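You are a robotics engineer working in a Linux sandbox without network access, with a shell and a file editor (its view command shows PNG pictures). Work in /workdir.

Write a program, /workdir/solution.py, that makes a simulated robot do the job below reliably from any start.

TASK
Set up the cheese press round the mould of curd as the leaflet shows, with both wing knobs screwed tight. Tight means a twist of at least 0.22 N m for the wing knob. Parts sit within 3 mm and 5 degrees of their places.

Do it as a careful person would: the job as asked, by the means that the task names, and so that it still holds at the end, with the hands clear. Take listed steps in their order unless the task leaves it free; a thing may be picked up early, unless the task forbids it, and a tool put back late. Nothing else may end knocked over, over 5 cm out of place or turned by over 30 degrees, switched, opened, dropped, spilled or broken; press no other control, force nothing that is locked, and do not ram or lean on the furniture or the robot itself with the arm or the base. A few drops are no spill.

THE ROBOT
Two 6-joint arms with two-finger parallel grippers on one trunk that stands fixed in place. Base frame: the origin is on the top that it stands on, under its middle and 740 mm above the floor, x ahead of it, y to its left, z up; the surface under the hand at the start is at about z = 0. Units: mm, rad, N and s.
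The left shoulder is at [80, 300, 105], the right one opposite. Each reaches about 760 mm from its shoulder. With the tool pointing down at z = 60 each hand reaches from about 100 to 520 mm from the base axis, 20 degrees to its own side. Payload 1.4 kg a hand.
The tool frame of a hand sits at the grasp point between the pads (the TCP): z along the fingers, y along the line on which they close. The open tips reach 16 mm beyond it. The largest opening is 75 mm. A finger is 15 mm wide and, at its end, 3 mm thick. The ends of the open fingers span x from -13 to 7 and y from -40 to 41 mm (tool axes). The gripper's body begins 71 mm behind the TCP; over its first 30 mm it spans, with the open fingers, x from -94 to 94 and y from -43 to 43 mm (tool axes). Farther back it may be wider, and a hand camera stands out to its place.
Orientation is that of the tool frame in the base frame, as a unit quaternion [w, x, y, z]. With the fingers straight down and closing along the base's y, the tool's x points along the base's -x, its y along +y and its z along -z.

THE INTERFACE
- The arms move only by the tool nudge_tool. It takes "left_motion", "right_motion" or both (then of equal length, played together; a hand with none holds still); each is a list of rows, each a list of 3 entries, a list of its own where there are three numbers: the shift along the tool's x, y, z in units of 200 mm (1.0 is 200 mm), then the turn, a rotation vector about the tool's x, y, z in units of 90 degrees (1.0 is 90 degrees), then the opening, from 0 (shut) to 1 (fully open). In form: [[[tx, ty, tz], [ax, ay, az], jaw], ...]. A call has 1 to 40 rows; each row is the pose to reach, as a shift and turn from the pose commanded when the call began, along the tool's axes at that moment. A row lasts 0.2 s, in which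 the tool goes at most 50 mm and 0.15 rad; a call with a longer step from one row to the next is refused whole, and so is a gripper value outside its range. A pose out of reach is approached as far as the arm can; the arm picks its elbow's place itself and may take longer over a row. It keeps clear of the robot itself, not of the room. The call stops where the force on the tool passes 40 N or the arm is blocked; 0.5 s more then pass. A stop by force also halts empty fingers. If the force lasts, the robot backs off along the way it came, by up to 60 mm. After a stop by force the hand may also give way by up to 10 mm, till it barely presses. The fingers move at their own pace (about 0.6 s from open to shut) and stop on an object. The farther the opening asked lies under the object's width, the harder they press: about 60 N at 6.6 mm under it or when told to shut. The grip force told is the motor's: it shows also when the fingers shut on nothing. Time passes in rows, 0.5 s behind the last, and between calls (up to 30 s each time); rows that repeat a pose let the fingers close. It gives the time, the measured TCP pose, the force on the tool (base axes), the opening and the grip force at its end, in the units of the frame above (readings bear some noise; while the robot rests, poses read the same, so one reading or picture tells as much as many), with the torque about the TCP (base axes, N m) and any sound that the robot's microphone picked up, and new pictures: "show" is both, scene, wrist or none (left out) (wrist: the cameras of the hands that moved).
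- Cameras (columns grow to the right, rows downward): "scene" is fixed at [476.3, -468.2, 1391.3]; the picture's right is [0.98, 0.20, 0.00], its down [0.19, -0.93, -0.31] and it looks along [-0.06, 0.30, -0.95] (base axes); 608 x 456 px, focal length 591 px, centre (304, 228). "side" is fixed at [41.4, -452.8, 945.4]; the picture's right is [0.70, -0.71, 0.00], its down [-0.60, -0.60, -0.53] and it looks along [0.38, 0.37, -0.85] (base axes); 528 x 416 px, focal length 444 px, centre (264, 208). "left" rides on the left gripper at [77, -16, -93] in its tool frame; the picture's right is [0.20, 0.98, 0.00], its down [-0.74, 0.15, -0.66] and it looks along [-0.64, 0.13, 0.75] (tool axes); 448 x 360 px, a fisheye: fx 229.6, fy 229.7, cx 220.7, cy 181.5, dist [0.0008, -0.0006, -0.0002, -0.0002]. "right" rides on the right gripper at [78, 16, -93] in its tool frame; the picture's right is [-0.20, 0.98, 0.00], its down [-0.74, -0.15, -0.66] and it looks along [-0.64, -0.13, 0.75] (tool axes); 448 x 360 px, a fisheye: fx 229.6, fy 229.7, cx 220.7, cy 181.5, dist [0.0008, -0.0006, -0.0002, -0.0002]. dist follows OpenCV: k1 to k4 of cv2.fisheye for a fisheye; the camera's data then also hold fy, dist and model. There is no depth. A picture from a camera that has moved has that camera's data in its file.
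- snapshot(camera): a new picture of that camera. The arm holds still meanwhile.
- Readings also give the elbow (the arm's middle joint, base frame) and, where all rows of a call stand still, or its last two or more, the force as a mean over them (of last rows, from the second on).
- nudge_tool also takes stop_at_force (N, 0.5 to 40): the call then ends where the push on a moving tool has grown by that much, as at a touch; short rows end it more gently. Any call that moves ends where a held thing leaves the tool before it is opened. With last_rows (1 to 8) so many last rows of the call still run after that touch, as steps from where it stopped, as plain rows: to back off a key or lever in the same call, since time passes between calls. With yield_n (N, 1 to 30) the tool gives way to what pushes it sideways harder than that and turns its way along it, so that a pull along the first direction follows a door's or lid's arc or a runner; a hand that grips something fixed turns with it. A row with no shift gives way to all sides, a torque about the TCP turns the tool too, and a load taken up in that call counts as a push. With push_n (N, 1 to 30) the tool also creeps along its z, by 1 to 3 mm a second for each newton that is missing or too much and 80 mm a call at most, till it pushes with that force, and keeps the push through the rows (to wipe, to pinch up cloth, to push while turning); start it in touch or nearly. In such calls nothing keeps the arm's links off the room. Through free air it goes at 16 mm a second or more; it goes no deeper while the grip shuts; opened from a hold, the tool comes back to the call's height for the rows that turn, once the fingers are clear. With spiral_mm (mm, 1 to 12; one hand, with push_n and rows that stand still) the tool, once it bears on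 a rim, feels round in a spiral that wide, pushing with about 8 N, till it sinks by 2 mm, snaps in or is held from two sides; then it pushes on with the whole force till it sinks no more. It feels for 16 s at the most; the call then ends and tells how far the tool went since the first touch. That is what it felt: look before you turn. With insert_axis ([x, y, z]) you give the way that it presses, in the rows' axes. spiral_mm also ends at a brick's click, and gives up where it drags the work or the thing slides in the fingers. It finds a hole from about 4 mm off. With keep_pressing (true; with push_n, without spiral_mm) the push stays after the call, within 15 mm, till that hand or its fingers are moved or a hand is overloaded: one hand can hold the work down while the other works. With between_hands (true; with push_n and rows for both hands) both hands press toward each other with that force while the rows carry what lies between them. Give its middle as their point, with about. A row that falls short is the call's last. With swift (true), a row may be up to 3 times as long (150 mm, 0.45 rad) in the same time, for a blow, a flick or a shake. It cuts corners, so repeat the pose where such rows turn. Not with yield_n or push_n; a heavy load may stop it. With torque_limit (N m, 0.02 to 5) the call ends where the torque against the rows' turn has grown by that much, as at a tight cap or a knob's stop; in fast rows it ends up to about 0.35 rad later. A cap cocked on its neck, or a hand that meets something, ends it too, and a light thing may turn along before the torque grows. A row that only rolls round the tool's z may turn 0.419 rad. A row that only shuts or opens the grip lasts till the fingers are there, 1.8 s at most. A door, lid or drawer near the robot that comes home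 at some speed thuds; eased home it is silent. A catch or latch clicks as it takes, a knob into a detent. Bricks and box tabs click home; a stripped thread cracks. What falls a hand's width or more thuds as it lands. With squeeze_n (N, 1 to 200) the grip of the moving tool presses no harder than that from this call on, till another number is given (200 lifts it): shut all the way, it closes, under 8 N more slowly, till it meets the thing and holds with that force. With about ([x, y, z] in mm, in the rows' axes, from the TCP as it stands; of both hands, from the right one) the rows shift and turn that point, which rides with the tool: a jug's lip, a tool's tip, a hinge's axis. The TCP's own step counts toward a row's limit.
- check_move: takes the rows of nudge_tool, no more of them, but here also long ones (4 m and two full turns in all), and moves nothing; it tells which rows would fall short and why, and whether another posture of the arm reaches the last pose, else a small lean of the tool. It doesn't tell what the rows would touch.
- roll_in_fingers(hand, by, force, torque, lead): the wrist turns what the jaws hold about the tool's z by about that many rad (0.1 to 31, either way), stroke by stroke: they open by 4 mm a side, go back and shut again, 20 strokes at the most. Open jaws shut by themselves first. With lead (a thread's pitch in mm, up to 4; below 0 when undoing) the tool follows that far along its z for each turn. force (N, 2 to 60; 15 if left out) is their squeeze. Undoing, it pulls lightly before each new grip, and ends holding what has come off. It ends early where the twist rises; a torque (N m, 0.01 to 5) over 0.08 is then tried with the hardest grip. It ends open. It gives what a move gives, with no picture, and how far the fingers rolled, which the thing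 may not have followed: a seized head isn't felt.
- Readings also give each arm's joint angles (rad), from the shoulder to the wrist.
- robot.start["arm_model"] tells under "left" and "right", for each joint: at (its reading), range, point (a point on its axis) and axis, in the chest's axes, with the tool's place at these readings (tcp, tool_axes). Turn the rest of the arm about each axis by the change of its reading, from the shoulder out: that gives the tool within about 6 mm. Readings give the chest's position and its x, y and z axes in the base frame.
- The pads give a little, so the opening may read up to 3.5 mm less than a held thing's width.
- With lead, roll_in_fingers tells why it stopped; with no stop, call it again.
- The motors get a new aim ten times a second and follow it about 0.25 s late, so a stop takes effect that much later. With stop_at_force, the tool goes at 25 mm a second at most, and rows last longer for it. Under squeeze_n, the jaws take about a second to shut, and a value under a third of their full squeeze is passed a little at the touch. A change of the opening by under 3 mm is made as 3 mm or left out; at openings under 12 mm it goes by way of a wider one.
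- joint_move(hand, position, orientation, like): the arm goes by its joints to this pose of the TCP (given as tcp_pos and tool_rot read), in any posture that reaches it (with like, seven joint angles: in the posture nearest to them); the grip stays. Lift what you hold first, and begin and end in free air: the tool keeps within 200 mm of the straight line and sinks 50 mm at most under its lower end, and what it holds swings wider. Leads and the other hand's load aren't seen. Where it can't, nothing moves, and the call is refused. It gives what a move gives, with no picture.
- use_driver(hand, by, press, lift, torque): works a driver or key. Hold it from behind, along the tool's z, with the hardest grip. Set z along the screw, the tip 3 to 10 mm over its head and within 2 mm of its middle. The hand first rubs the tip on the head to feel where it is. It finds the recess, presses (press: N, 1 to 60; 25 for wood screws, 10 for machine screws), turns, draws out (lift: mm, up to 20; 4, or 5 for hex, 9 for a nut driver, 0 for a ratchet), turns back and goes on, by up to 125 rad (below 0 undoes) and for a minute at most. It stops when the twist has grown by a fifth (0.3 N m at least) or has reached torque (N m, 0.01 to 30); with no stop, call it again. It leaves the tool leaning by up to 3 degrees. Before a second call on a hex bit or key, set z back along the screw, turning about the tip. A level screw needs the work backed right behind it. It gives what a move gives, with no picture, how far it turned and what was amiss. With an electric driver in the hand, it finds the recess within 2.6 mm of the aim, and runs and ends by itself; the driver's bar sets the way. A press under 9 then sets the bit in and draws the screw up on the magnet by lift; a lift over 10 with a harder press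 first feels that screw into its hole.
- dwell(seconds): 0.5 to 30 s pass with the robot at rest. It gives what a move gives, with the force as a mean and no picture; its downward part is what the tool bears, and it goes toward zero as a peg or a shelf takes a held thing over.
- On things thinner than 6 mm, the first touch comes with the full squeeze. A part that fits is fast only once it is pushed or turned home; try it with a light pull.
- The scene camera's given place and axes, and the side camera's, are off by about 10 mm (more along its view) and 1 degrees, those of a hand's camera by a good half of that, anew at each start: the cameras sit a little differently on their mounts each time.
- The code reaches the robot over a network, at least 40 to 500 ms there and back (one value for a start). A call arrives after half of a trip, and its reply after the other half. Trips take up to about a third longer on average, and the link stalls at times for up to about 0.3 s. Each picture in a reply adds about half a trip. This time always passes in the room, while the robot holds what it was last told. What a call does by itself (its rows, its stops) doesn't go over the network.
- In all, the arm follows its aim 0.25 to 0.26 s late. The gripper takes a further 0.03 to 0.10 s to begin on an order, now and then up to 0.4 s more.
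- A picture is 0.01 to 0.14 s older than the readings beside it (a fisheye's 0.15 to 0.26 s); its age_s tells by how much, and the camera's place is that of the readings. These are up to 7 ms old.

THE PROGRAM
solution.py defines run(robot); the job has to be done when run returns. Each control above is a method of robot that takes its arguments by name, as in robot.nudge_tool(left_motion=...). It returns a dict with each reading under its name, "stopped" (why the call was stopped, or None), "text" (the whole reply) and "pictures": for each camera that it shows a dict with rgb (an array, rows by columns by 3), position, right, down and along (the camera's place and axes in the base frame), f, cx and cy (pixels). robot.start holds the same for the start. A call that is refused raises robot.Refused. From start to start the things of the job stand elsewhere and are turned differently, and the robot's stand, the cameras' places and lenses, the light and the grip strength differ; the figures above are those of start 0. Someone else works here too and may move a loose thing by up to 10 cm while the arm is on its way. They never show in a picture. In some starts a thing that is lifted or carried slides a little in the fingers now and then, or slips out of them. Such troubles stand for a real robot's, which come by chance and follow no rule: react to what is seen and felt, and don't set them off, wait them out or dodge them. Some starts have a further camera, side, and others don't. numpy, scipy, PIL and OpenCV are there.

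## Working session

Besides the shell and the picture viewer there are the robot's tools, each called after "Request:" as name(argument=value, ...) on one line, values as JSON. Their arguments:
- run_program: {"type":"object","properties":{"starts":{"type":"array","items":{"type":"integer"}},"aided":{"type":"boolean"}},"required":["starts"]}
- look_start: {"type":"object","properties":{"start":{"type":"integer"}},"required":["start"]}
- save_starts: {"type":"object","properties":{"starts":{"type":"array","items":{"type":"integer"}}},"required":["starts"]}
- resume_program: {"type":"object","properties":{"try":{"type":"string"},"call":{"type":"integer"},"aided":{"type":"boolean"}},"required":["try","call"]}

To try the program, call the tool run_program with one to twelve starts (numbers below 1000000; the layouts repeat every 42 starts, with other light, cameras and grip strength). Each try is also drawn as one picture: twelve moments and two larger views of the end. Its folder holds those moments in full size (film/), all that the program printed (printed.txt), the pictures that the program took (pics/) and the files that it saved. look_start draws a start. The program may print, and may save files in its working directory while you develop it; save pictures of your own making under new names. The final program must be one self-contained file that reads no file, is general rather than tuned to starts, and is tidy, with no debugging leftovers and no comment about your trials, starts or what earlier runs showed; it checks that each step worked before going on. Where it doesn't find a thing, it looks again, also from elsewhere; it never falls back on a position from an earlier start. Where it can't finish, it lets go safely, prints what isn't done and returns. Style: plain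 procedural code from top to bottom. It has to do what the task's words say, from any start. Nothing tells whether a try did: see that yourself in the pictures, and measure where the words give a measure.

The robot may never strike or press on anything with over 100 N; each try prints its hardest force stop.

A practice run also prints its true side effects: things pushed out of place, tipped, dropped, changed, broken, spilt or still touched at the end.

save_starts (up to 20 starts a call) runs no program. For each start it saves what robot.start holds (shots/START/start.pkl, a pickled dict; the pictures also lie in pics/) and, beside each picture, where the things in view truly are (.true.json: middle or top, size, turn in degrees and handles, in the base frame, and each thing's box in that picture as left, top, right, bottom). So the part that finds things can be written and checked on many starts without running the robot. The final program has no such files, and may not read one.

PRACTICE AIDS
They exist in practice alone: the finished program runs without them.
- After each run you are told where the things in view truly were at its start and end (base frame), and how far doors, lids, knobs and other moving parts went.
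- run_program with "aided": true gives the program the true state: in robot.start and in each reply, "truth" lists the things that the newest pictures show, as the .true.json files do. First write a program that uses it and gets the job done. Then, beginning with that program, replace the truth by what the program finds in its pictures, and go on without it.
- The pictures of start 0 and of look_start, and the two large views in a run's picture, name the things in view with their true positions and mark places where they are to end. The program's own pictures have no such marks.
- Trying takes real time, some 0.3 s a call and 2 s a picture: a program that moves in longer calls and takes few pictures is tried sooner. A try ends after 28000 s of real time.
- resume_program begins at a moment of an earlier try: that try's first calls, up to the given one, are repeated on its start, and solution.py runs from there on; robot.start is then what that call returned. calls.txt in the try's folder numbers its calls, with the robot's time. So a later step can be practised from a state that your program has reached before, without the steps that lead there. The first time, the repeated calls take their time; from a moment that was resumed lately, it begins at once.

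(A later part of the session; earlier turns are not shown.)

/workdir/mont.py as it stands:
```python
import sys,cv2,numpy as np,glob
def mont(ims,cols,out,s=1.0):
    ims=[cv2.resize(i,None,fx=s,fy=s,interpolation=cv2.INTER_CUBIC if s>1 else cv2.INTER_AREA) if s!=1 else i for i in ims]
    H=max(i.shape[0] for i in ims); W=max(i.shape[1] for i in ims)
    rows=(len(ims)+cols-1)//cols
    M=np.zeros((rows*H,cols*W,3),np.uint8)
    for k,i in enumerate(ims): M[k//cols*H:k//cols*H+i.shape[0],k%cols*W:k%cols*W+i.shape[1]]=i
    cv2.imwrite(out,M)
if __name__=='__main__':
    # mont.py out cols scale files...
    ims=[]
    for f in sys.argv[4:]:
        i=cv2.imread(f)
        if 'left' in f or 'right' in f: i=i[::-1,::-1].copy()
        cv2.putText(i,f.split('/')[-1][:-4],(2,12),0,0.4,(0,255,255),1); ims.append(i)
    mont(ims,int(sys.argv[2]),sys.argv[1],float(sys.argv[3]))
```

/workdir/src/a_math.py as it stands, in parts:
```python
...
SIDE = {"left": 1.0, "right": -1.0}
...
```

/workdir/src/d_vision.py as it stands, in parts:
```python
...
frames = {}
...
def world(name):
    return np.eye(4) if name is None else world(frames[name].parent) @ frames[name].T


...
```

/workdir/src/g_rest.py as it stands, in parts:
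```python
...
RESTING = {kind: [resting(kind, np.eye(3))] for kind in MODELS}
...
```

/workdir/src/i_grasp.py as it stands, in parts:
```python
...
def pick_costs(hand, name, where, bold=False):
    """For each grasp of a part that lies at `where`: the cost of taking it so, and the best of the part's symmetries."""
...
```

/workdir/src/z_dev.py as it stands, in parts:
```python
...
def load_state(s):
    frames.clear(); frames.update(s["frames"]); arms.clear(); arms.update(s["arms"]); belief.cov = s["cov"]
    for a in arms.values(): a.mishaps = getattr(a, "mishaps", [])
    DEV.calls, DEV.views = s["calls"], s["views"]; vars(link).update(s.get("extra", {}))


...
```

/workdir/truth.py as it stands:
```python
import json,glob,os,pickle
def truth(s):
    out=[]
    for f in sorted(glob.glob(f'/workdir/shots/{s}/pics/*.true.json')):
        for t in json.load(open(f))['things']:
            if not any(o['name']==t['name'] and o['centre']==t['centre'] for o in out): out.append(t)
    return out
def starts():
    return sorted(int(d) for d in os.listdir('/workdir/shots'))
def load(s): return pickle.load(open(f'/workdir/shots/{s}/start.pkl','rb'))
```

```bash
cd /workdir && cat src/f_motion.py
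```

```text
# ---------------------------------------------------------------- moving the arms
# The joints are soft and have friction, so each command leads its aim by the friction in the way that the joint is to
# go, by the give under the load and the wanted push, and by a learnt remainder.

STIFFNESS = np.array([80.0, 80, 80, 10, 10, 10]) * 1000
FRICTION = np.array([0.41, 0.34, 0.41, 0.92, 0.67, 0.78]) * DEG
link = Record(robot=None, reply=None, view=None, cameras=[], base_goal=None, leaflet_fit=0.0)


class Setback(Exception):
    """A step did not work and may be tried again."""


def read_joints(reply, hand):
    w, x, y, z = reply[hand + "_tool_rot"]
    return ik(hand, pose(Rotation.from_quat([x, y, z, w]).as_matrix(), reply[hand + "_tcp_pos"]))


def take_readings(reply):
    link.reply = reply
    for hand in SIDE:
        hand_moved(hand, read_joints(reply, hand))
        set_gap(hand, reply[hand + "_finger_gap"])


def give(hand, q, force, point, torque=(0, 0, 0)):
    """How far the joints' commands must lead for this force and torque (room's axes, N and N mm) at a point of the tool."""
    R = true_pose(hand, q)[:3, :3]
    force = R.T @ force
    return arm_jacobian(hand, q + arms[hand].errors[:6]).T @ np.r_[force, np.cross(point, force) + R.T @ torque] / STIFFNESS


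def friction_lead(hand, q, lean):
    """The lead that overcomes the joints' friction, which grows with the arm's own weight on them, and their sag."""
    _, elbow, knuckle, _, T = arm_points(hand, q + 1e-4 * np.eye(7, 6))
    lift = 2.1 * elbow[:, 2] + 4.0 * knuckle[:, 2] + 93 * T[:, 2, 2]
    drag = (lift[:6] - lift[6]) / 1e-4 / STIFFNESS
    return lean * (FRICTION + np.abs(drag)) + 0.24 * drag


def load_give(hand, q):
    arm = arms[hand]
    if arm.held is None:
        return 0.0
    return give(hand, q, arm.weight * UP, apply(frames[arm.held].T, MODELS[frames[arm.held].kind].middle))


def send(hand, commands, jaws, **options):
    """Plays joint commands as rows; ends with a setback if the robot stops them."""
    arm, rows, last = arms[hand], [], arms[hand].command
    for command, jaw in zip(commands, np.broadcast_to(jaws, len(commands))):
        command = np.clip(command, JOINT_LOW + [0, 0, FOREARM_BEND + 0.1, 0, 0, 0] + 0.01, JOINT_HIGH - 0.01)
        step = inv(fk(hand, last)) @ fk(hand, command)
        n = int(max(norm(step[:3, 3]) / 45, norm(rotvec(step[:3, :3])) / 0.135)) + 1
        rows += [(last + (command - last) * (k + 1) / n, float(jaw)) for k in range(n)]
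        last = command
    for first in range(0, len(rows), 40):
        part, back = rows[first:first + 40], inv(fk(hand, arm.command))
        steps = [back @ fk(hand, command) for command, _ in part]
        motion = [[(step[:3, 3] / 200).tolist(), (rotvec(step[:3, :3]) / (np.pi / 2)).tolist(), jaw] for step, (_, jaw) in zip(steps, part)]
        was = arm.q, arm.command  #D
        try:
            take_readings(link.robot.nudge_tool(**{hand + "_motion": motion}, **options))
        except link.robot.Refused as why:
            raise Setback(f"the robot refuses a move: {why}") from why
        dev_move(hand, was, part)  #D
        arm.command, arm.jaw = part[-1]
        if link.reply["stopped"]:
            arm.command = arm.q
            raise Setback(link.reply["stopped"])
        if "short" in link.reply["text"]:
            note("SHORT", link.reply["text"][:600])  #D
            arm.command = arm.q
            raise Setback(f"the {hand} arm fell short")


def drive(hand, qs, leads=0.0, jaws=None, learn=True, **options):
    """Takes the joints through these readings, one a row; `leads` are further leads of the commands, for a push."""
    arm, commands, lean = arms[hand], [], np.zeros(6)
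    for before, q in zip([arm.q, *qs], qs):
        lean = np.clip(lean + (q - before) / (0.2 * DEG), -1, 1)
        commands.append(q + arm.bias + friction_lead(hand, q, lean) + load_give(hand, q))
    send(hand, np.array(commands) + leads, arm.jaw if jaws is None else jaws, **options)
    if learn and np.abs(qs[-1] - arm.q).max() < 3 * DEG:
        arm.bias = np.clip(arm.bias + 0.45 * (qs[-1] - arm.q) * (np.abs(lean) > 0.9), -1.5 * DEG, 1.5 * DEG)


def eased(length, step):
    """Fractions of a way, one a row, that start and end gently."""
    places, at = [], 0.0
    while at < length - 0.05 * step or not places:
        at += min(step, 0.45 * step + 0.8 * at, 0.2 * step + 0.45 * (length - at))
        places.append(min(at / max(length, 1e-6), 1))
    return np.array(places[:-1] + [1.0])


def way_length(A, B):
    return max(norm(A[:3, 3] - B[:3, 3]), 280 * norm(rotvec(A[:3, :3].T @ B[:3, :3])))


def straight(hand, A, B, step):
    qs = joints_for(hand, np.array([blend(A, B, t) for t in eased(way_length(A, B), step)]))
    if joint_room(qs).min() < -0.02:
        raise Setback(f"the {hand} arm can't reach that far")
    return qs


def glide(hand, T, step=12.0, **options):
    """Moves the tool in a straight line, `step` mm a row."""
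    drive(hand, straight(hand, world(hand), T, step), **options)


def settle(hand, T, within, points=np.zeros((1, 3)), tries=3):
    """Corrects the tool till these points of it are as near to their places as asked, and returns how near they are."""
    for attempt in range(tries + 1):
        off = norm((apply(world(hand), points) - apply(T, points)) * [1, 1, 0.4]).max()
        if off < within or attempt == tries:
            return off
        q = straight(hand, T, T, 1)[-1]
        drive(hand, [(arms[hand].q + q) / 2, q])


def stand_off(hand, T, ways):
    """The first pose that the arm can reach of those so far back from T and so far up."""
    poses = np.array([shift(0, 0, up) @ T @ shift(0, 0, -back) for back, up in ways])
    return poses[np.minimum(joint_room(joints_for(hand, poses)), 0.04).argmax()]


def set_jaws(hand, opening, **options):
    send(hand, [arms[hand].command] * 2, opening / 75, **options)


# ---------------------------------------------------------------- paths through free air
# Paths run in stances: the tool's bearing, distance and height from the arm's foot, and how far it has turned, apart from
# the bearing, since the path began.

STANCE_SCALE = np.array([400, 1, 1, 200, 200, 170])
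RANDOM = np.random.default_rng(1)


def bearing_of(hand, T):
    return heading(T[:3, 3] - arm_foot(hand))


def stance_of(hand, T):
    p, now = T[:3, 3] - arm_foot(hand), world(hand)
    turn = rz(-heading(p)) @ T[:3, :3] @ now[:3, :3].T @ rz(bearing_of(hand, now))
    return np.array([heading(p), np.hypot(p[0], p[1]), p[2], *rotvec(turn)])


def stance_poses(hand, stances):
    (bearing, distance, height), now = stances.T[:3], world(hand)
    turn = Rotation.from_rotvec(bearing[:, None] * UP) * Rotation.from_rotvec(stances[:, 3:])
    T = np.tile(np.eye(4), (len(bearing), 1, 1))
    T[:, :3, :3] = turn.as_matrix() @ rz(-bearing_of(hand, now)) @ now[:3, :3]
    T[:, :3, 3] = arm_foot(hand) + np.column_stack([distance * np.cos(bearing), distance * np.sin(bearing), height])
    return T


def plan_path(hand, goal, balls, margin):
    """Grows two trees of stances, from here and from the goal, till they meet. Returns a path that keeps a margin from
    everything, as rows of stance and clearance, or None."""
    ends = np.array([stance_of(hand, world(hand)), stance_of(hand, goal)]) * STANCE_SCALE
    end_room = clearance(hand, joints_for(hand, stance_poses(hand, ends / STANCE_SCALE)), balls)
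    floor = min(ends[:, 2].min() - 5, 130)
    sway = np.array([120, 110, 130, *((10, 25) if arms[hand].held in ("mould", "dish") else (40, 90)), 110])

    def free(points):
        qs = joints_for(hand, stance_poses(hand, points / STANCE_SCALE))
        away = norm(points[:, None] - ends)
        good = (joint_room(qs) > np.minimum(0.05, 0.001 * away.min(1) - 0.03)) & (points[:, 2] > floor)
        if good.any():
            good[good] = clearance(hand, qs[good], balls, limit=margin + 1) > np.minimum(margin, (end_room - 2 + 0.12 * away[good]).min(1))
        return good

    def between(a, b):
        return a + (b - a) * np.linspace(0, 1, int(norm(b - a) / 12) + 2)[:, None]

    def shortened(path):
        for _ in range(40):
            i, j = np.sort(RANDOM.choice(len(path), 2, replace=False))
            leg = between(path[i], path[j])
            if norm(path[j] - path[i]) < 0.97 * norm(np.diff(path[i:j + 1], axis=0)).sum() and free(leg).all():
                path = np.vstack([path[:i], leg, path[j + 1:]])
        qs = joints_for(hand, stance_poses(hand, path / STANCE_SCALE))
        return np.column_stack([path / STANCE_SCALE, clearance(hand, qs, balls)])

    trees, tried = [[ends[:1]], [ends[1:]]], set()
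    for _ in range(40):
        tips = [np.array([branch[-1] for branch in tree]) for tree in trees]
        gaps = norm(tips[0][:, None] - tips[1])
        pairs = [divmod(k, len(tips[1])) for k in np.argsort(gaps.ravel())[:len(tried) + 4].tolist()]
        for i, j in [pair for pair in pairs if pair not in tried][:4]:
            tried.add((i, j))
            bridge = between(tips[0][i], tips[1][j])
            if free(bridge).all():
                return shortened(np.vstack([trees[0][i][:-1], bridge, trees[1][j][-2::-1]]))
        for tree, nodes, others in zip(trees, tips, tips[::-1]):
            aims = np.vstack([nodes[RANDOM.integers(len(nodes), size=16)], others[RANDOM.integers(len(others), size=8)]])
            aims += RANDOM.normal(size=aims.shape) * sway + [0, 0, 40, 0, 0, 0]
            aims[:, 3:5] = np.clip(aims[:, 3:5], ends[:, 3:5].min(0) - 2 * sway[3:5], ends[:, 3:5].max(0) + 2 * sway[3:5])
            roots = norm(aims[:, None] - nodes).argmin(1)
            shoots = nodes[roots, None] + unit(aims - nodes[roots])[:, None] * (12 * np.arange(1, 9)[:, None])
            lengths = free(shoots.reshape(-1, 6)).reshape(len(aims), -1).cumprod(1).sum(1)
            tree += [np.vstack([tree[root], shoot[:n]]) for root, shoot, n in zip(roots, shoots, lengths) if n]
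    return None


def travel(hand, goal, opening=None):
    """Takes the tool to a pose round whatever is in the way, the slower the nearer it passes."""
    arm = arms[hand]
    balls = carried_balls(hand) if opening is None else np.vstack([carried_balls(hand), hand_balls(hand, opening)[:2 * len(FINGER_BALLS)]])
    for margin in (24, 14, 9, 5):
        path = plan_path(hand, goal, balls, margin)
        if path is not None:
            break
    else:
        raise Setback(f"the {hand} arm finds no free way")
    poses = stance_poses(hand, path[:, :6])
    qs = joints_for(hand, poses)
    steps = np.maximum([way_length(A, B) for A, B in zip(poses, poses[1:])], 260 * np.abs(np.diff(qs, axis=0)).max(1))
    speed = np.clip(1.1 * minimum_filter1d(path[1:, 6], 5), 12, 28 if arm.held else 38)
    rows = np.r_[0, np.cumsum(steps / speed + 1e-6)]
    at = eased(rows[-1], 1.0) * rows[-1]
    qs = np.column_stack([np.interp(np.r_[at, at[-1]], rows, q) for q in qs.T])
    arm.bias = arm.bias * np.exp(-norm(qs[-1] - arm.q))
    drive(hand, qs, jaws=None if opening is None else opening / 75, learn=False)
```

```bash
cd /workdir && cat > ck.py <<'E'
from dev import *
def ck(run,n):
    c=pickle.load(open(f'/workdir/runs/{run}/ck/{n}.pkl','rb')); load_state(c['state']); return c
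E
cat > t41.py <<'E'
from ck import *
ck('044_start3',510)
for n in ('knob 1','knob 2'):
    print(n,world(n).round(2),frames[n].parent)
    for h in SIDE:
        c,s=pick_costs(h,n,world(n),True); print(h,c.min(), np.isfinite(c).sum())
print(RESTING['knob'])
E
OMP_NUM_THREADS=1 python3 t41.py; cat src/c_models.py
```

```text
knob 1 [[   0.99   -0.      0.16  128.59]
 [   0.16    0.     -0.99 -166.41]
 [  -0.      1.      0.      8.99]
 [   0.      0.      0.      1.  ]] None
left inf 0
right inf 0
knob 2 [[   0.93   -0.     -0.37  277.11]
 [  -0.37   -0.     -0.93 -396.17]
 [  -0.      1.     -0.      9.36]
 [   0.      0.      0.      1.  ]] None
left inf 0
right 0.9891083404926189 24
[array([[ 1.,  0.,  0., -0.],
       [ 0.,  1.,  0.,  0.],
       [ 0.,  0.,  1., -0.],
       [ 0.,  0.,  0.,  1.]]), array([[ 1.  ,  0.  ,  0.  , -0.  ],
       [ 0.  ,  0.  , -1.  , 11.6 ],
       [ 0.  ,  1.  ,  0.  ,  9.17],
       [ 0.  ,  0.  ,  0.  ,  1.  ]])]


# ---------------------------------------------------------------- the parts and the hand
# Each part's frame lies in the middle of its foot, as it stands in the press.

ROD_X, ROD_TOP, PLATE_TOP, RING_TOP = 95.0, 222.4, 30.0, 37.1
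DISH_FLOOR, CURD_TOP, FOLLOWER_BOSS = 4.0, 45.0, 36.0
FINGER = np.array([  # z, then the front and back x, then the inner and outer y
    (16, 5.1, -5.4, 0.15, 2.55), (13, 5.0, -8.3, 0.1, 3.15), (0, 5.0, -20, 0.3, 5.2), (-20, 5.2, -38, 1.5, 10.65),
    (-38, 5.15, -55.2, 2.65, 18.5), (-52, 4.7, -91, 3.6, 24.7), (-62, 4, -91, 4.6, 25.1)])
WING = [(6.4, 0.5), (6.4, 23.2), (23.5, 23.2), (23.5, 9.9), (6.8, 0.5)]


def finger(side):
    rings = [[(x, side * y, z) for x in (front, back) for y in (inner, outer)] for z, front, back, inner, outer in FINGER]
    ridges = [line(a, b) for k in range(5) for a, b in list(zip(rings[k], rings[k + 1]))[:4 if k < 4 else 2]]
    end = [line(rings[0][i], rings[0][j]) for i, j in ((0, 1), (1, 3), (3, 2), (2, 0))]
    return model(drawn(*ridges, *end), *[hull(sum(rings[i:j + 1], []), 0) for i, j in ((0, 2), (2, 3), (3, 4), (4, 6))])


def rod(x):
    return [tube(3.8, PLATE_TOP, ROD_TOP - 1.8, x=x, weights=(0, 1, 0)), tube(3.8, ROD_TOP - 1.8, ROD_TOP, x=x, top=2.6, weights=(0, 1, 1)),
            tube(7, PLATE_TOP, 36.3, x=x, weights=(0.5, 0.5, 0.5))]


def pegs(x):
    return [tube(7.5, 9.7, 20, x=x, y=-28), tube(3.5, 20, 26, x=x, y=-28), tube(3.5, 9.7, 26, x=x, y=28.2)]


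def bar(half_width, height, holes):
    return model(box((-115, 115), (-half_width, half_width), (0, height)), drawn(*[circle(r, z, x) for x, r in holes for z in (0, height)]))


SPOUT = model(box((-9.7, 9.7), (-76.2, -59), (16.5, 17.7)), *[box((9.7 * s, 10.5 * s), (-76.2, -59), (16.5, 20.1)) for s in (-1, 1)])
MODELS = dict(
    base=model(box((-125, 125), (-75, 75), (6.5, PLATE_TOP), 0.6), hoop(63.9, 34.1, 4.4), *rod(-ROD_X), *rod(ROD_X)),
    dish=model(tube(58.7, 0, 19.8, 55.5, top=60), tube(57.7, 0, DISH_FLOOR, weights=(0, 0, 0)), hoop(48.4, 6.1, 5.7, 0.5), (SPOUT.solids, [])),
    mould=model(tube(45.4, 0, 72, 41.7), tube(41.7, 0, CURD_TOP, weights=(0, 0, 0.3))),
    follower=model(tube(41.7, 0, 7.5), tube(21.3, 7.5, FOLLOWER_BOSS), tube(6, FOLLOWER_BOSS, 45, weights=(0.5, 0.5, 0.5))),
    block=model(tube(28, 0, 25.6, 7.5)),
    wooden_bar=bar(16, 18.2, [(-ROD_X, 4.8), (ROD_X, 4.8)]),
    metal_bar=bar(14.5, 9.5, [(-ROD_X, 4.7), (0, 5.3), (ROD_X, 4.7)]),
    spring=model(tube(10.5, 0, 38.1, 4.6)),
    washer=model(tube(12.7, 0, 4.8, 5.4)),
    pin=model(tube(5.1, 0, 69), tube(8.7, 69, 85)),
    knob=model(tube(9.2, 0, 13.4, 4.6), *[hull([(s * x, y, z) for x, z in WING for y in (-3.9, 3.9)]) for s in (-1, 1)]),
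    board=model(box((-100, 100), (-55, 55), (0, 9.7)), tube(11.8, 9.7, 35, 5.5, 75, 28.2), *pegs(-75), *pegs(-25)),
    rest=model(*[box((x - 6.5, x + 6.5), (-54, 54), (0, 13.5)) for x in (-54, 54)], box((-54, 54), (-8, 8), (0, 5))),
    leaflet=model(hull([(x, y, z) for x in (-210, 210) for y, z in ((-96, 0), (96, 0), (39, 265))])),
    finger_a=finger(1),
    finger_b=finger(-1),
    palm=model(box((-96, 4), (-44, 44), (-82, -62.5), 0), tube(28, -190, -82, x=-44, weights=(0, 0, 0))),
)
HEIGHT = {kind: shape.corners[:, 2].max() for kind, shape in MODELS.items()}
```

```bash
cd /workdir && cat src/e_hand.py; sed -n 95,171p src/a_math.py; cat plantest.py
```

```text
# ---------------------------------------------------------------- the hands in the filter
# An arm's errors are six joint offsets, a shift of its foot, and a small twist of the tool that changes with posture.

CAMERA_MOUNT = {"left": pose(rot([-0.5991, -0.4877, 1.304]), (77.5, -16.0, -93.5)),
                "right": pose(rot([-0.5151, -0.6324, 1.6898]), (77.5, 16.0, -93.5))}
POSTURE_SIGMAS = np.r_[[2.0] * 3, [0.4 * DEG] * 3]
ARM_SIGMAS = np.r_[[1.6 * DEG] * 6, 6, 6, 5, POSTURE_SIGMAS]
arms = {}


def add_hand(hand, q, gap):
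    arms[hand] = Record(q=q, command=q, errors=np.zeros(15), gain=None, bias=np.zeros(6), jaw=1.0, held=None, weight=0.0, mishaps=[])
    frames[hand] = Record(kind="palm", parent=None, T=None, block=new_block(ARM_SIGMAS), arm=arms[hand])
    locate_hand(hand)
    put(hand + " camera", world(hand) @ CAMERA_MOUNT[hand], (5, 5, 0.5 * DEG, 0.5 * DEG), hand)
    for name in fingers(hand):
        frames[name] = Record(kind="finger_" + name[-1], parent=hand, T=None, block=np.zeros(0, int), arm=None)
    set_gap(hand, gap)


def fingers(hand):
    return [hand + " finger a", hand + " finger b"]


def set_gap(hand, gap):
    arms[hand].gap = gap
    for name, side in zip(fingers(hand), (1, -1)):
        frames[name].T = shift(0, side * (gap / 2 if gap > 0.4 else -1.15), 0)


def posture_twist(hand):
    return pose(rot(arms[hand].errors[12:]), arms[hand].errors[9:12])


def true_pose(hand, q):
    """Where the tool really is at these joint readings."""
    errors = arms[hand].errors
    return shift(*errors[6:9]) @ fk(hand, q + errors[:6]) @ posture_twist(hand)


def joints_for(hand, T):
    """The joint readings at which the tool really is at T."""
    errors = arms[hand].errors
    return ik(hand, shift(*-errors[6:9]) @ T @ inv(posture_twist(hand))) - errors[:6]


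def locate_hand(hand):
    arm = arms[hand]
    frames[hand].T = true_pose(hand, arm.q)
    arm.gain = np.hstack([arm_jacobian(hand, arm.q + arm.errors[:6]), np.eye(6)[:, :3] @ frames[hand].T[:3, :3].T, np.eye(6)])


def lose_posture(hand, times=1.5):
    """Allows for the tool being less well placed than was thought."""
    block = frames[hand].block[9:]
    belief.cov[block, block] += (times * POSTURE_SIGMAS) ** 2


def hand_moved(hand, q):
    """Takes a new joint reading; what was known of the posture's twist fades with the way gone."""
    arm, block = arms[hand], frames[hand].block[9:]
    way = norm(q - arm.q)
    keep = np.exp(-way / 1.2 - 0.02 * min(way / (2 * DEG), 1))
    belief.cov[block, :] *= keep
    belief.cov[:, block] *= keep
    belief.cov[block, block] += (1 - keep ** 2) * POSTURE_SIGMAS ** 2
    arm.q, arm.errors = q, arm.errors * np.r_[np.ones(9), np.full(6, keep)]
    locate_hand(hand)


# ---------------------------------------------------------------- the arms as balls, and how far they are from things

def finger_balls():
    balls = []
    for z in (14.6, 11, 7, 2, -4, -11, -19, -28, -38, -50):
        front, back, inner, outer = (np.interp(-z, -FINGER[:, 0], FINGER[:, k]) for k in range(1, 5))
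        r = (outer - inner) / 2
        balls += [(x, inner + r, z, r) for x in np.linspace(front - r, back + r, int((front - back - 2 * r) / max(3.5, 1.2 * r)) + 2)]
    return np.array(balls)


FINGER_BALLS = finger_balls()
BODY_BALLS = np.array([(x, y, -73, 15) for x in np.linspace(-85, -7, 6) for y in np.linspace(-34, 34, 5)]
                      + [(-44, 0, z, 34) for z in (-108, -135)] + [(-78, y, -95, 22) for y in (-10, 10)])
CAMERA_BALLS = np.array([(84, -18, -104, 22)] + [(-10 + 80 * t, -16 * t, -120 + 12 * t, 10) for t in np.linspace(0, 1, 8)])
LINK_BALLS = np.array([  # the link, the share of the way along it, the offset to its outer side, the radius
    (0, 0.1, 0, 45), (0, 0.4, 0, 42), (0, 0.7, 0, 42), (1, 0, 0, 50), (1, 0.08, 48, 46), (1, 0.26, 43, 43), (1, 0.43, 33, 42), (1, 0.6, 23, 42),
    (1, 0.78, 13, 44), (2, 0, 0, 48), (2, 0.4, 40, 42), (2, 1, 64, 40), (2, 0.5, 0, 44), (2, 1, 0, 42)])
FIXTURES = model(tube(56, 0, 90), tube(44, 80, 220, x=-25), box((770, 1200), (-2000, 2000), (0, 2000)),
                 *[piece for y in (-300, 300) for piece in (box((20, 100), (y - 118, y + 118), (0, 48)), tube(74, 0, 135, x=60, y=y))]).solids


def hand_balls(hand, gap):
    """Rows of centre and radius in the tool frame."""
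    opened = FINGER_BALLS + [0, gap / 2, 0, 0]
    return np.vstack([opened, opened * [1, -1, 1, 1], BODY_BALLS, CAMERA_BALLS * [1, SIDE[hand], 1, 1]])


def wary_balls(hand, gap):
    """The hand's balls, swollen the more the farther they are from the fingertips."""
    balls = hand_balls(hand, gap)
    balls[:, 3] += np.clip(-0.05 * balls[:, 2], 0, 4)
    return balls


def link_balls(hand, q):
    """Centres and radii of the balls that cover an arm's links."""
    errors, k = arms[hand].errors, LINK_BALLS[:, 0].astype(int)
    joints = np.stack(arm_points(hand, q + errors[:6])[:4], -2)
    along = np.diff(joints, axis=-2)
    outer = unit(np.cross(along, np.cross(along[..., :1, :], along[..., 1:2, :])))
    return (joints[..., k, :] + LINK_BALLS[:, 1:2] * along[..., k, :] + LINK_BALLS[:, 2:3] * outer[..., k, :] + errors[6:9]), LINK_BALLS[:, 3]


def thing_balls(kind, T):
    edges = MODELS[kind].edges
    edges = edges[::max(3, len(edges) // 120)]
    return np.column_stack([apply(T, edges[:, :3]), np.abs(edges[:, 6]) * (np.abs(edges[:, 6]) < 5)])


def carried_balls(hand, gap=None):
    held = arms[hand].held
    balls = hand_balls(hand, arms[hand].gap if gap is None else gap)
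    return balls if held is None else np.vstack([balls, thing_balls(frames[held].kind, frames[held].T)])


def hidden_by_links(eye, ray, length, hands):
    covered = np.zeros(len(ray), bool)
    for hand in set(hands) & set(arms):
        centres, radii = link_balls(hand, arms[hand].q)
        centres, radii = np.vstack([centres, apply(world(hand), CAMERA_BALLS[:, :3] * [1, SIDE[hand], 1])]) - eye, np.r_[radii, CAMERA_BALLS[:, 3] - 2]
        if norm(centres[len(LINK_BALLS)]) < 40:
            centres, radii = centres[:-14], radii[:-14]
        along = np.clip(ray @ centres.T, 0, length[:, None])
        covered |= (norm(centres - ray[:, None] * along[..., None]) < radii).any(1)
    return covered


def things():
    """The names of the things that are known and are not in a hand."""
    return [name for name, frame in frames.items() if frame.kind and not set(chain(name)) & set(SIDE)]


def least_distances(points, radii, obstacles, limit):
    """For each row of balls the least distance, up to a limit, from obstacles given as solids and their pose."""
    least = np.full(len(points), float(limit))
    rows, radii = np.repeat(np.arange(len(points)), len(radii)), np.tile(radii, len(points))
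    points = points.reshape(-1, 3).astype(np.float32)
    x, y, z = points.T.copy()
    z -= radii
    for solids, where in obstacles:
        corners = apply(where, np.vstack([solid.corners for solid in solids]))
        low, high = corners.min(0) - limit, corners.max(0) + limit
        near = np.flatnonzero(z < high[2])
        near = near[(x[near] + radii[near] > low[0]) & (x[near] - radii[near] < high[0])]
        near = near[(y[near] + radii[near] > low[1]) & (y[near] - radii[near] < high[1])]
        if len(near):
            local = apply(inv(where), points[near])
            np.minimum.at(least, rows[near], np.min([solid_distance(solid, local) for solid in solids], 0) - radii[near])
    return least


def carry(T, balls):
    return balls[:, :3] @ np.swapaxes(T[..., :3, :3], -1, -2) + T[..., None, :3, 3]


def clearance(hand, qs, balls, ignore=(), extra=(), other_arm=True, limit=40.0):
    """For rows of joint readings: the least distance of the arm, and of these balls in its tool frame, from everything.
    The robot keeps clear of its own body by its readings, so that is judged both by them and by the true pose."""
    T = true_pose(hand, qs)
    links, link_radii = link_balls(hand, qs)
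    points, radii = np.concatenate([carry(T, balls), links[:, 3:]], 1), np.r_[balls[:, 3], link_radii[3:]]
    fixtures = [([solid], np.eye(4)) for solid in FIXTURES]
    loose = [(frames[name].kind, world(name)) for name in things() if name not in ignore] + list(extra)
    least = least_distances(points, radii, fixtures + [(MODELS[kind].solids, where) for kind, where in loose], limit)
    least = np.minimum(least, (points[..., 2] - radii).min(1))
    near = T[:, 0, 3] < 290
    least[near] = np.minimum(least[near], least_distances(carry(fk(hand, qs[near]), balls), balls[:, 3] - 3, fixtures, limit))
    mine, my_radii = coarse_balls(hand, T, links, link_radii)
    least = np.minimum(least, (norm(mine[:, len(link_radii) - 1:, None] - links[:, None, :3]) - my_radii[len(link_radii) - 1:, None] - 45).min((1, 2)) + 15)
    if other_arm:
        other = OTHER[hand]
        theirs, their_radii = coarse_balls(other, world(other), *link_balls(other, arms[other].q))
        least = np.minimum(least, (norm(mine[:, :, None] - theirs) - my_radii[:, None] - their_radii).min((1, 2)) - 10)
    return least


def coarse_balls(hand, T, links, link_radii):
    balls = np.array([(-44, 0, -120, 45), (-44, 0, -65, 78), (-8, 0, -12, 48), (84, -18 * SIDE[hand], -104, 25), (35, -8 * SIDE[hand], -112, 25)], float)
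    if arms[hand].held:
        shape, where = MODELS[frames[arms[hand].held].kind], frames[arms[hand].held].T
        balls = np.vstack([balls, [(*apply(where, shape.middle + [x, 0, 0]), min(shape.radius, 60)) for x in np.array([-0.7, 0, 0.7]) * shape.radius * (shape.radius > 100)]])
    return np.concatenate([links, carry(T, balls)], -2), np.r_[link_radii, balls[:, 3]]
    """The smallest rotation that takes direction a to direction b."""
    return rot(unit(np.cross(a, b)) * angle_between(a, b))


def blend(A, B, t):
    return pose(A[:3, :3] @ rot(t * rotvec(A[:3, :3].T @ B[:3, :3])), A[:3, 3] + t * (B[:3, 3] - A[:3, 3]))


# ---------------------------------------------------------------- arm kinematics

SIDE = {"left": 1.0, "right": -1.0}
OTHER = {"left": "right", "right": "left"}
JOINT_LOW = np.array([-2.583, -1.535, 0.035, -1.535, 0.035, -2.059])
JOINT_HIGH = np.array([3.019, 2.059, 3.054, 1.535, 3.106, 2.059])
UPPER_ARM, FOREARM, FOREARM_BEND, WRIST = 264.0, np.hypot(245.0, 60.0), np.arctan2(60.0, 245.0), 74.0
WRIST_TO_TCP = np.array([44.0, 0.0, 166.4])
DOWN = np.diag([-1.0, 1.0, -1.0])


def arm_foot(hand):
    return np.array([60.0, 300.0 * SIDE[hand], 0.0])


def arm_points(hand, q):
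    """Shoulder, elbow, first and second wrist joint, and the tool pose, for joint angles of shape (..., 6)."""
    s, q = SIDE[hand], np.moveaxis(np.asarray(q, float), -1, 0)[..., None]
    out = np.cos(q[0]) * [1, 0, 0] - s * np.sin(q[0]) * [0, 1, 0]
    side = np.cross(UP, out)
    pitch, lean, roll = q[1] + q[2] + q[3], s * (q[4] - np.pi / 2), s * q[5]
    along = [out * np.sin(a) + UP * np.cos(a) for a in (q[1], q[1] + q[2] - FOREARM_BEND, pitch)]
    shoulder = arm_foot(hand) + 20 * out + 105 * UP
    elbow = shoulder + UPPER_ARM * along[0]
    knuckle = elbow + FOREARM * along[1]
    wrist = knuckle + WRIST * along[2]
    z = along[2] * np.cos(lean) + side * np.sin(lean)
    x0 = np.cross(side, along[2])
    x = x0 * np.cos(roll) - np.cross(z, x0) * np.sin(roll)
    T = np.zeros(z.shape[:-1] + (4, 4))
    T[..., :3, :3] = np.stack([x, np.cross(z, x), z], -1)
    T[..., :3, 3], T[..., 3, 3] = wrist + T[..., :3, :3] @ WRIST_TO_TCP, 1
    return shoulder, elbow, knuckle, wrist, T


def fk(hand, q):
    return arm_points(hand, q)[-1]


def ik(hand, T):
    """Joint angles for tool poses of shape (..., 4, 4); NaN where the arm is too short."""
    s, R = SIDE[hand], T[..., :3, :3]
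    w = T[..., :3, 3] - R @ WRIST_TO_TCP - arm_foot(hand) - 105 * UP
    yaw = np.arctan2(w[..., 1], w[..., 0])
    c, n = np.cos(yaw)[..., None], np.sin(yaw)[..., None]
    out, side, up = c * R[..., 0, :] + n * R[..., 1, :], c * R[..., 1, :] - n * R[..., 0, :], R[..., 2, :]
    lean = np.arcsin(np.clip(side[..., 2], -1, 1))
    pitch = np.pi - np.arctan2(out[..., 2], -up[..., 2])
    roll = np.arctan2(-side[..., 0], side[..., 1])
    r = np.hypot(w[..., 0], w[..., 1]) - 20 - WRIST * np.sin(pitch)
    z = w[..., 2] - WRIST * np.cos(pitch)
    with np.errstate(invalid="ignore"):
        bend = np.arccos((r * r + z * z - UPPER_ARM ** 2 - FOREARM ** 2) / (2 * UPPER_ARM * FOREARM))
    q1 = np.arctan2(r, z) - np.arctan2(FOREARM * np.sin(bend), UPPER_ARM + FOREARM * np.cos(bend))
    q2 = bend + FOREARM_BEND
    return np.stack([-s * yaw, q1, q2, pitch - q1 - q2, np.pi / 2 + s * lean, s * roll], -1)


def joint_room(q):
    """How far the nearest joint is from its end; an elbow that is nearly straight or nearly shut counts as an end."""
    elbow = np.minimum(0.5 * (q[..., 2] - FOREARM_BEND - 0.45), 2.72 - q[..., 2])
    room = np.minimum(np.minimum(q - JOINT_LOW, JOINT_HIGH - q).min(-1), elbow)
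    return np.nan_to_num(room, nan=-1.0)


def arm_jacobian(hand, q):
    """Shift and turn of the tool, in its own axes, for each joint."""
    steps = inv(fk(hand, q)) @ fk(hand, q + 1e-4 * np.eye(6))
    return np.vstack([steps[:, :3, 3].T, steps[:, 2, 1], steps[:, 0, 2], steps[:, 1, 0]]) / 1e-4
from dev import *
import truth
# offline: plan every step of a layout, assuming that each one works
def setup(s):
    clear(); st=truth.load(s); link.reply=st
    for h in SIDE: add_hand(h,ik(h,PARKED[h]),75)
    for t in truth.truth(s):
        k=KIND[t['name']]; n=k if k not in("spring","washer","knob") else f"{k} {1+sum(x.startswith(k) for x in frames)}"
        T=truth_pose(t)
        if n not in frames: rest_at(n,T,1)
    if 'rest' not in frames and 'metal_bar' in frames and 'wooden_bar' in frames:
        m,w=world('metal_bar'),world('wooden_bar'); rest_at('rest',shift(0,0,-14)@m@shift(0,33*np.sign((inv(m)@w)[1,3]),0),1)
if __name__=='__main__':
  for s in map(int,sys.argv[1:]):
    setup(s); out=[]; t0=time.process_time()
    B=world('base'); DRAG,TURN=float(os.environ.get('DRAG',0)),float(os.environ.get('TURN',0))
    foot=min((arm_foot(h) for h in SIDE),key=lambda f:norm(f-B[:3,3])); way=unit((foot-B[:3,3])*[1,1,0]); skew=wrap(heading(B[:3,0])-heading(way),np.pi)
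    out.append(f"r{norm(foot-B[:3,3]):.0f} skew{skew/DEG:.0f}")
    rest_at('base',shift(*way*DRAG)@B@pose(rz(np.sign(skew)*TURN*DEG)),1)
    for name in ORDER:
        seat=seat_of(name)
        if name not in frames: rest_at(name,seat_pose(seat,np.eye(4)),1); out.append(name+' ?'); continue
        p=plan_transfer(name,seat); txt=''
        for _ in range(3):
          if p.spot is not None:
            txt+=f'{p.hand[0]}{">^"[int(p.spot[2,3]>50)]}'; rest_at(name,p.spot,1); p=plan_transfer(name,seat)
        c,w,d=place_costs(p.hand,name,seat,p.grasp.T[None],[p.grasp.width])
        out.append(f"{name[:2]+name[-1]} {txt}{p.hand[0]}{'S' if abs(p.grasp.T[2,1])>.9 else round(np.degrees(np.arccos(-p.grasp.T[2,2])))}/{p.cost:.1f}"+(f"d{d[0]:.0f}" if d[0] else ''))
        rest_at(name,seat_pose(seat,turns(24)[0] if name.startswith(('washer','spring')) else seat.ways[w[0]]),1)
    print(s,' '.join(out),f'{time.process_time()-t0:.0f}s',flush=True)
```

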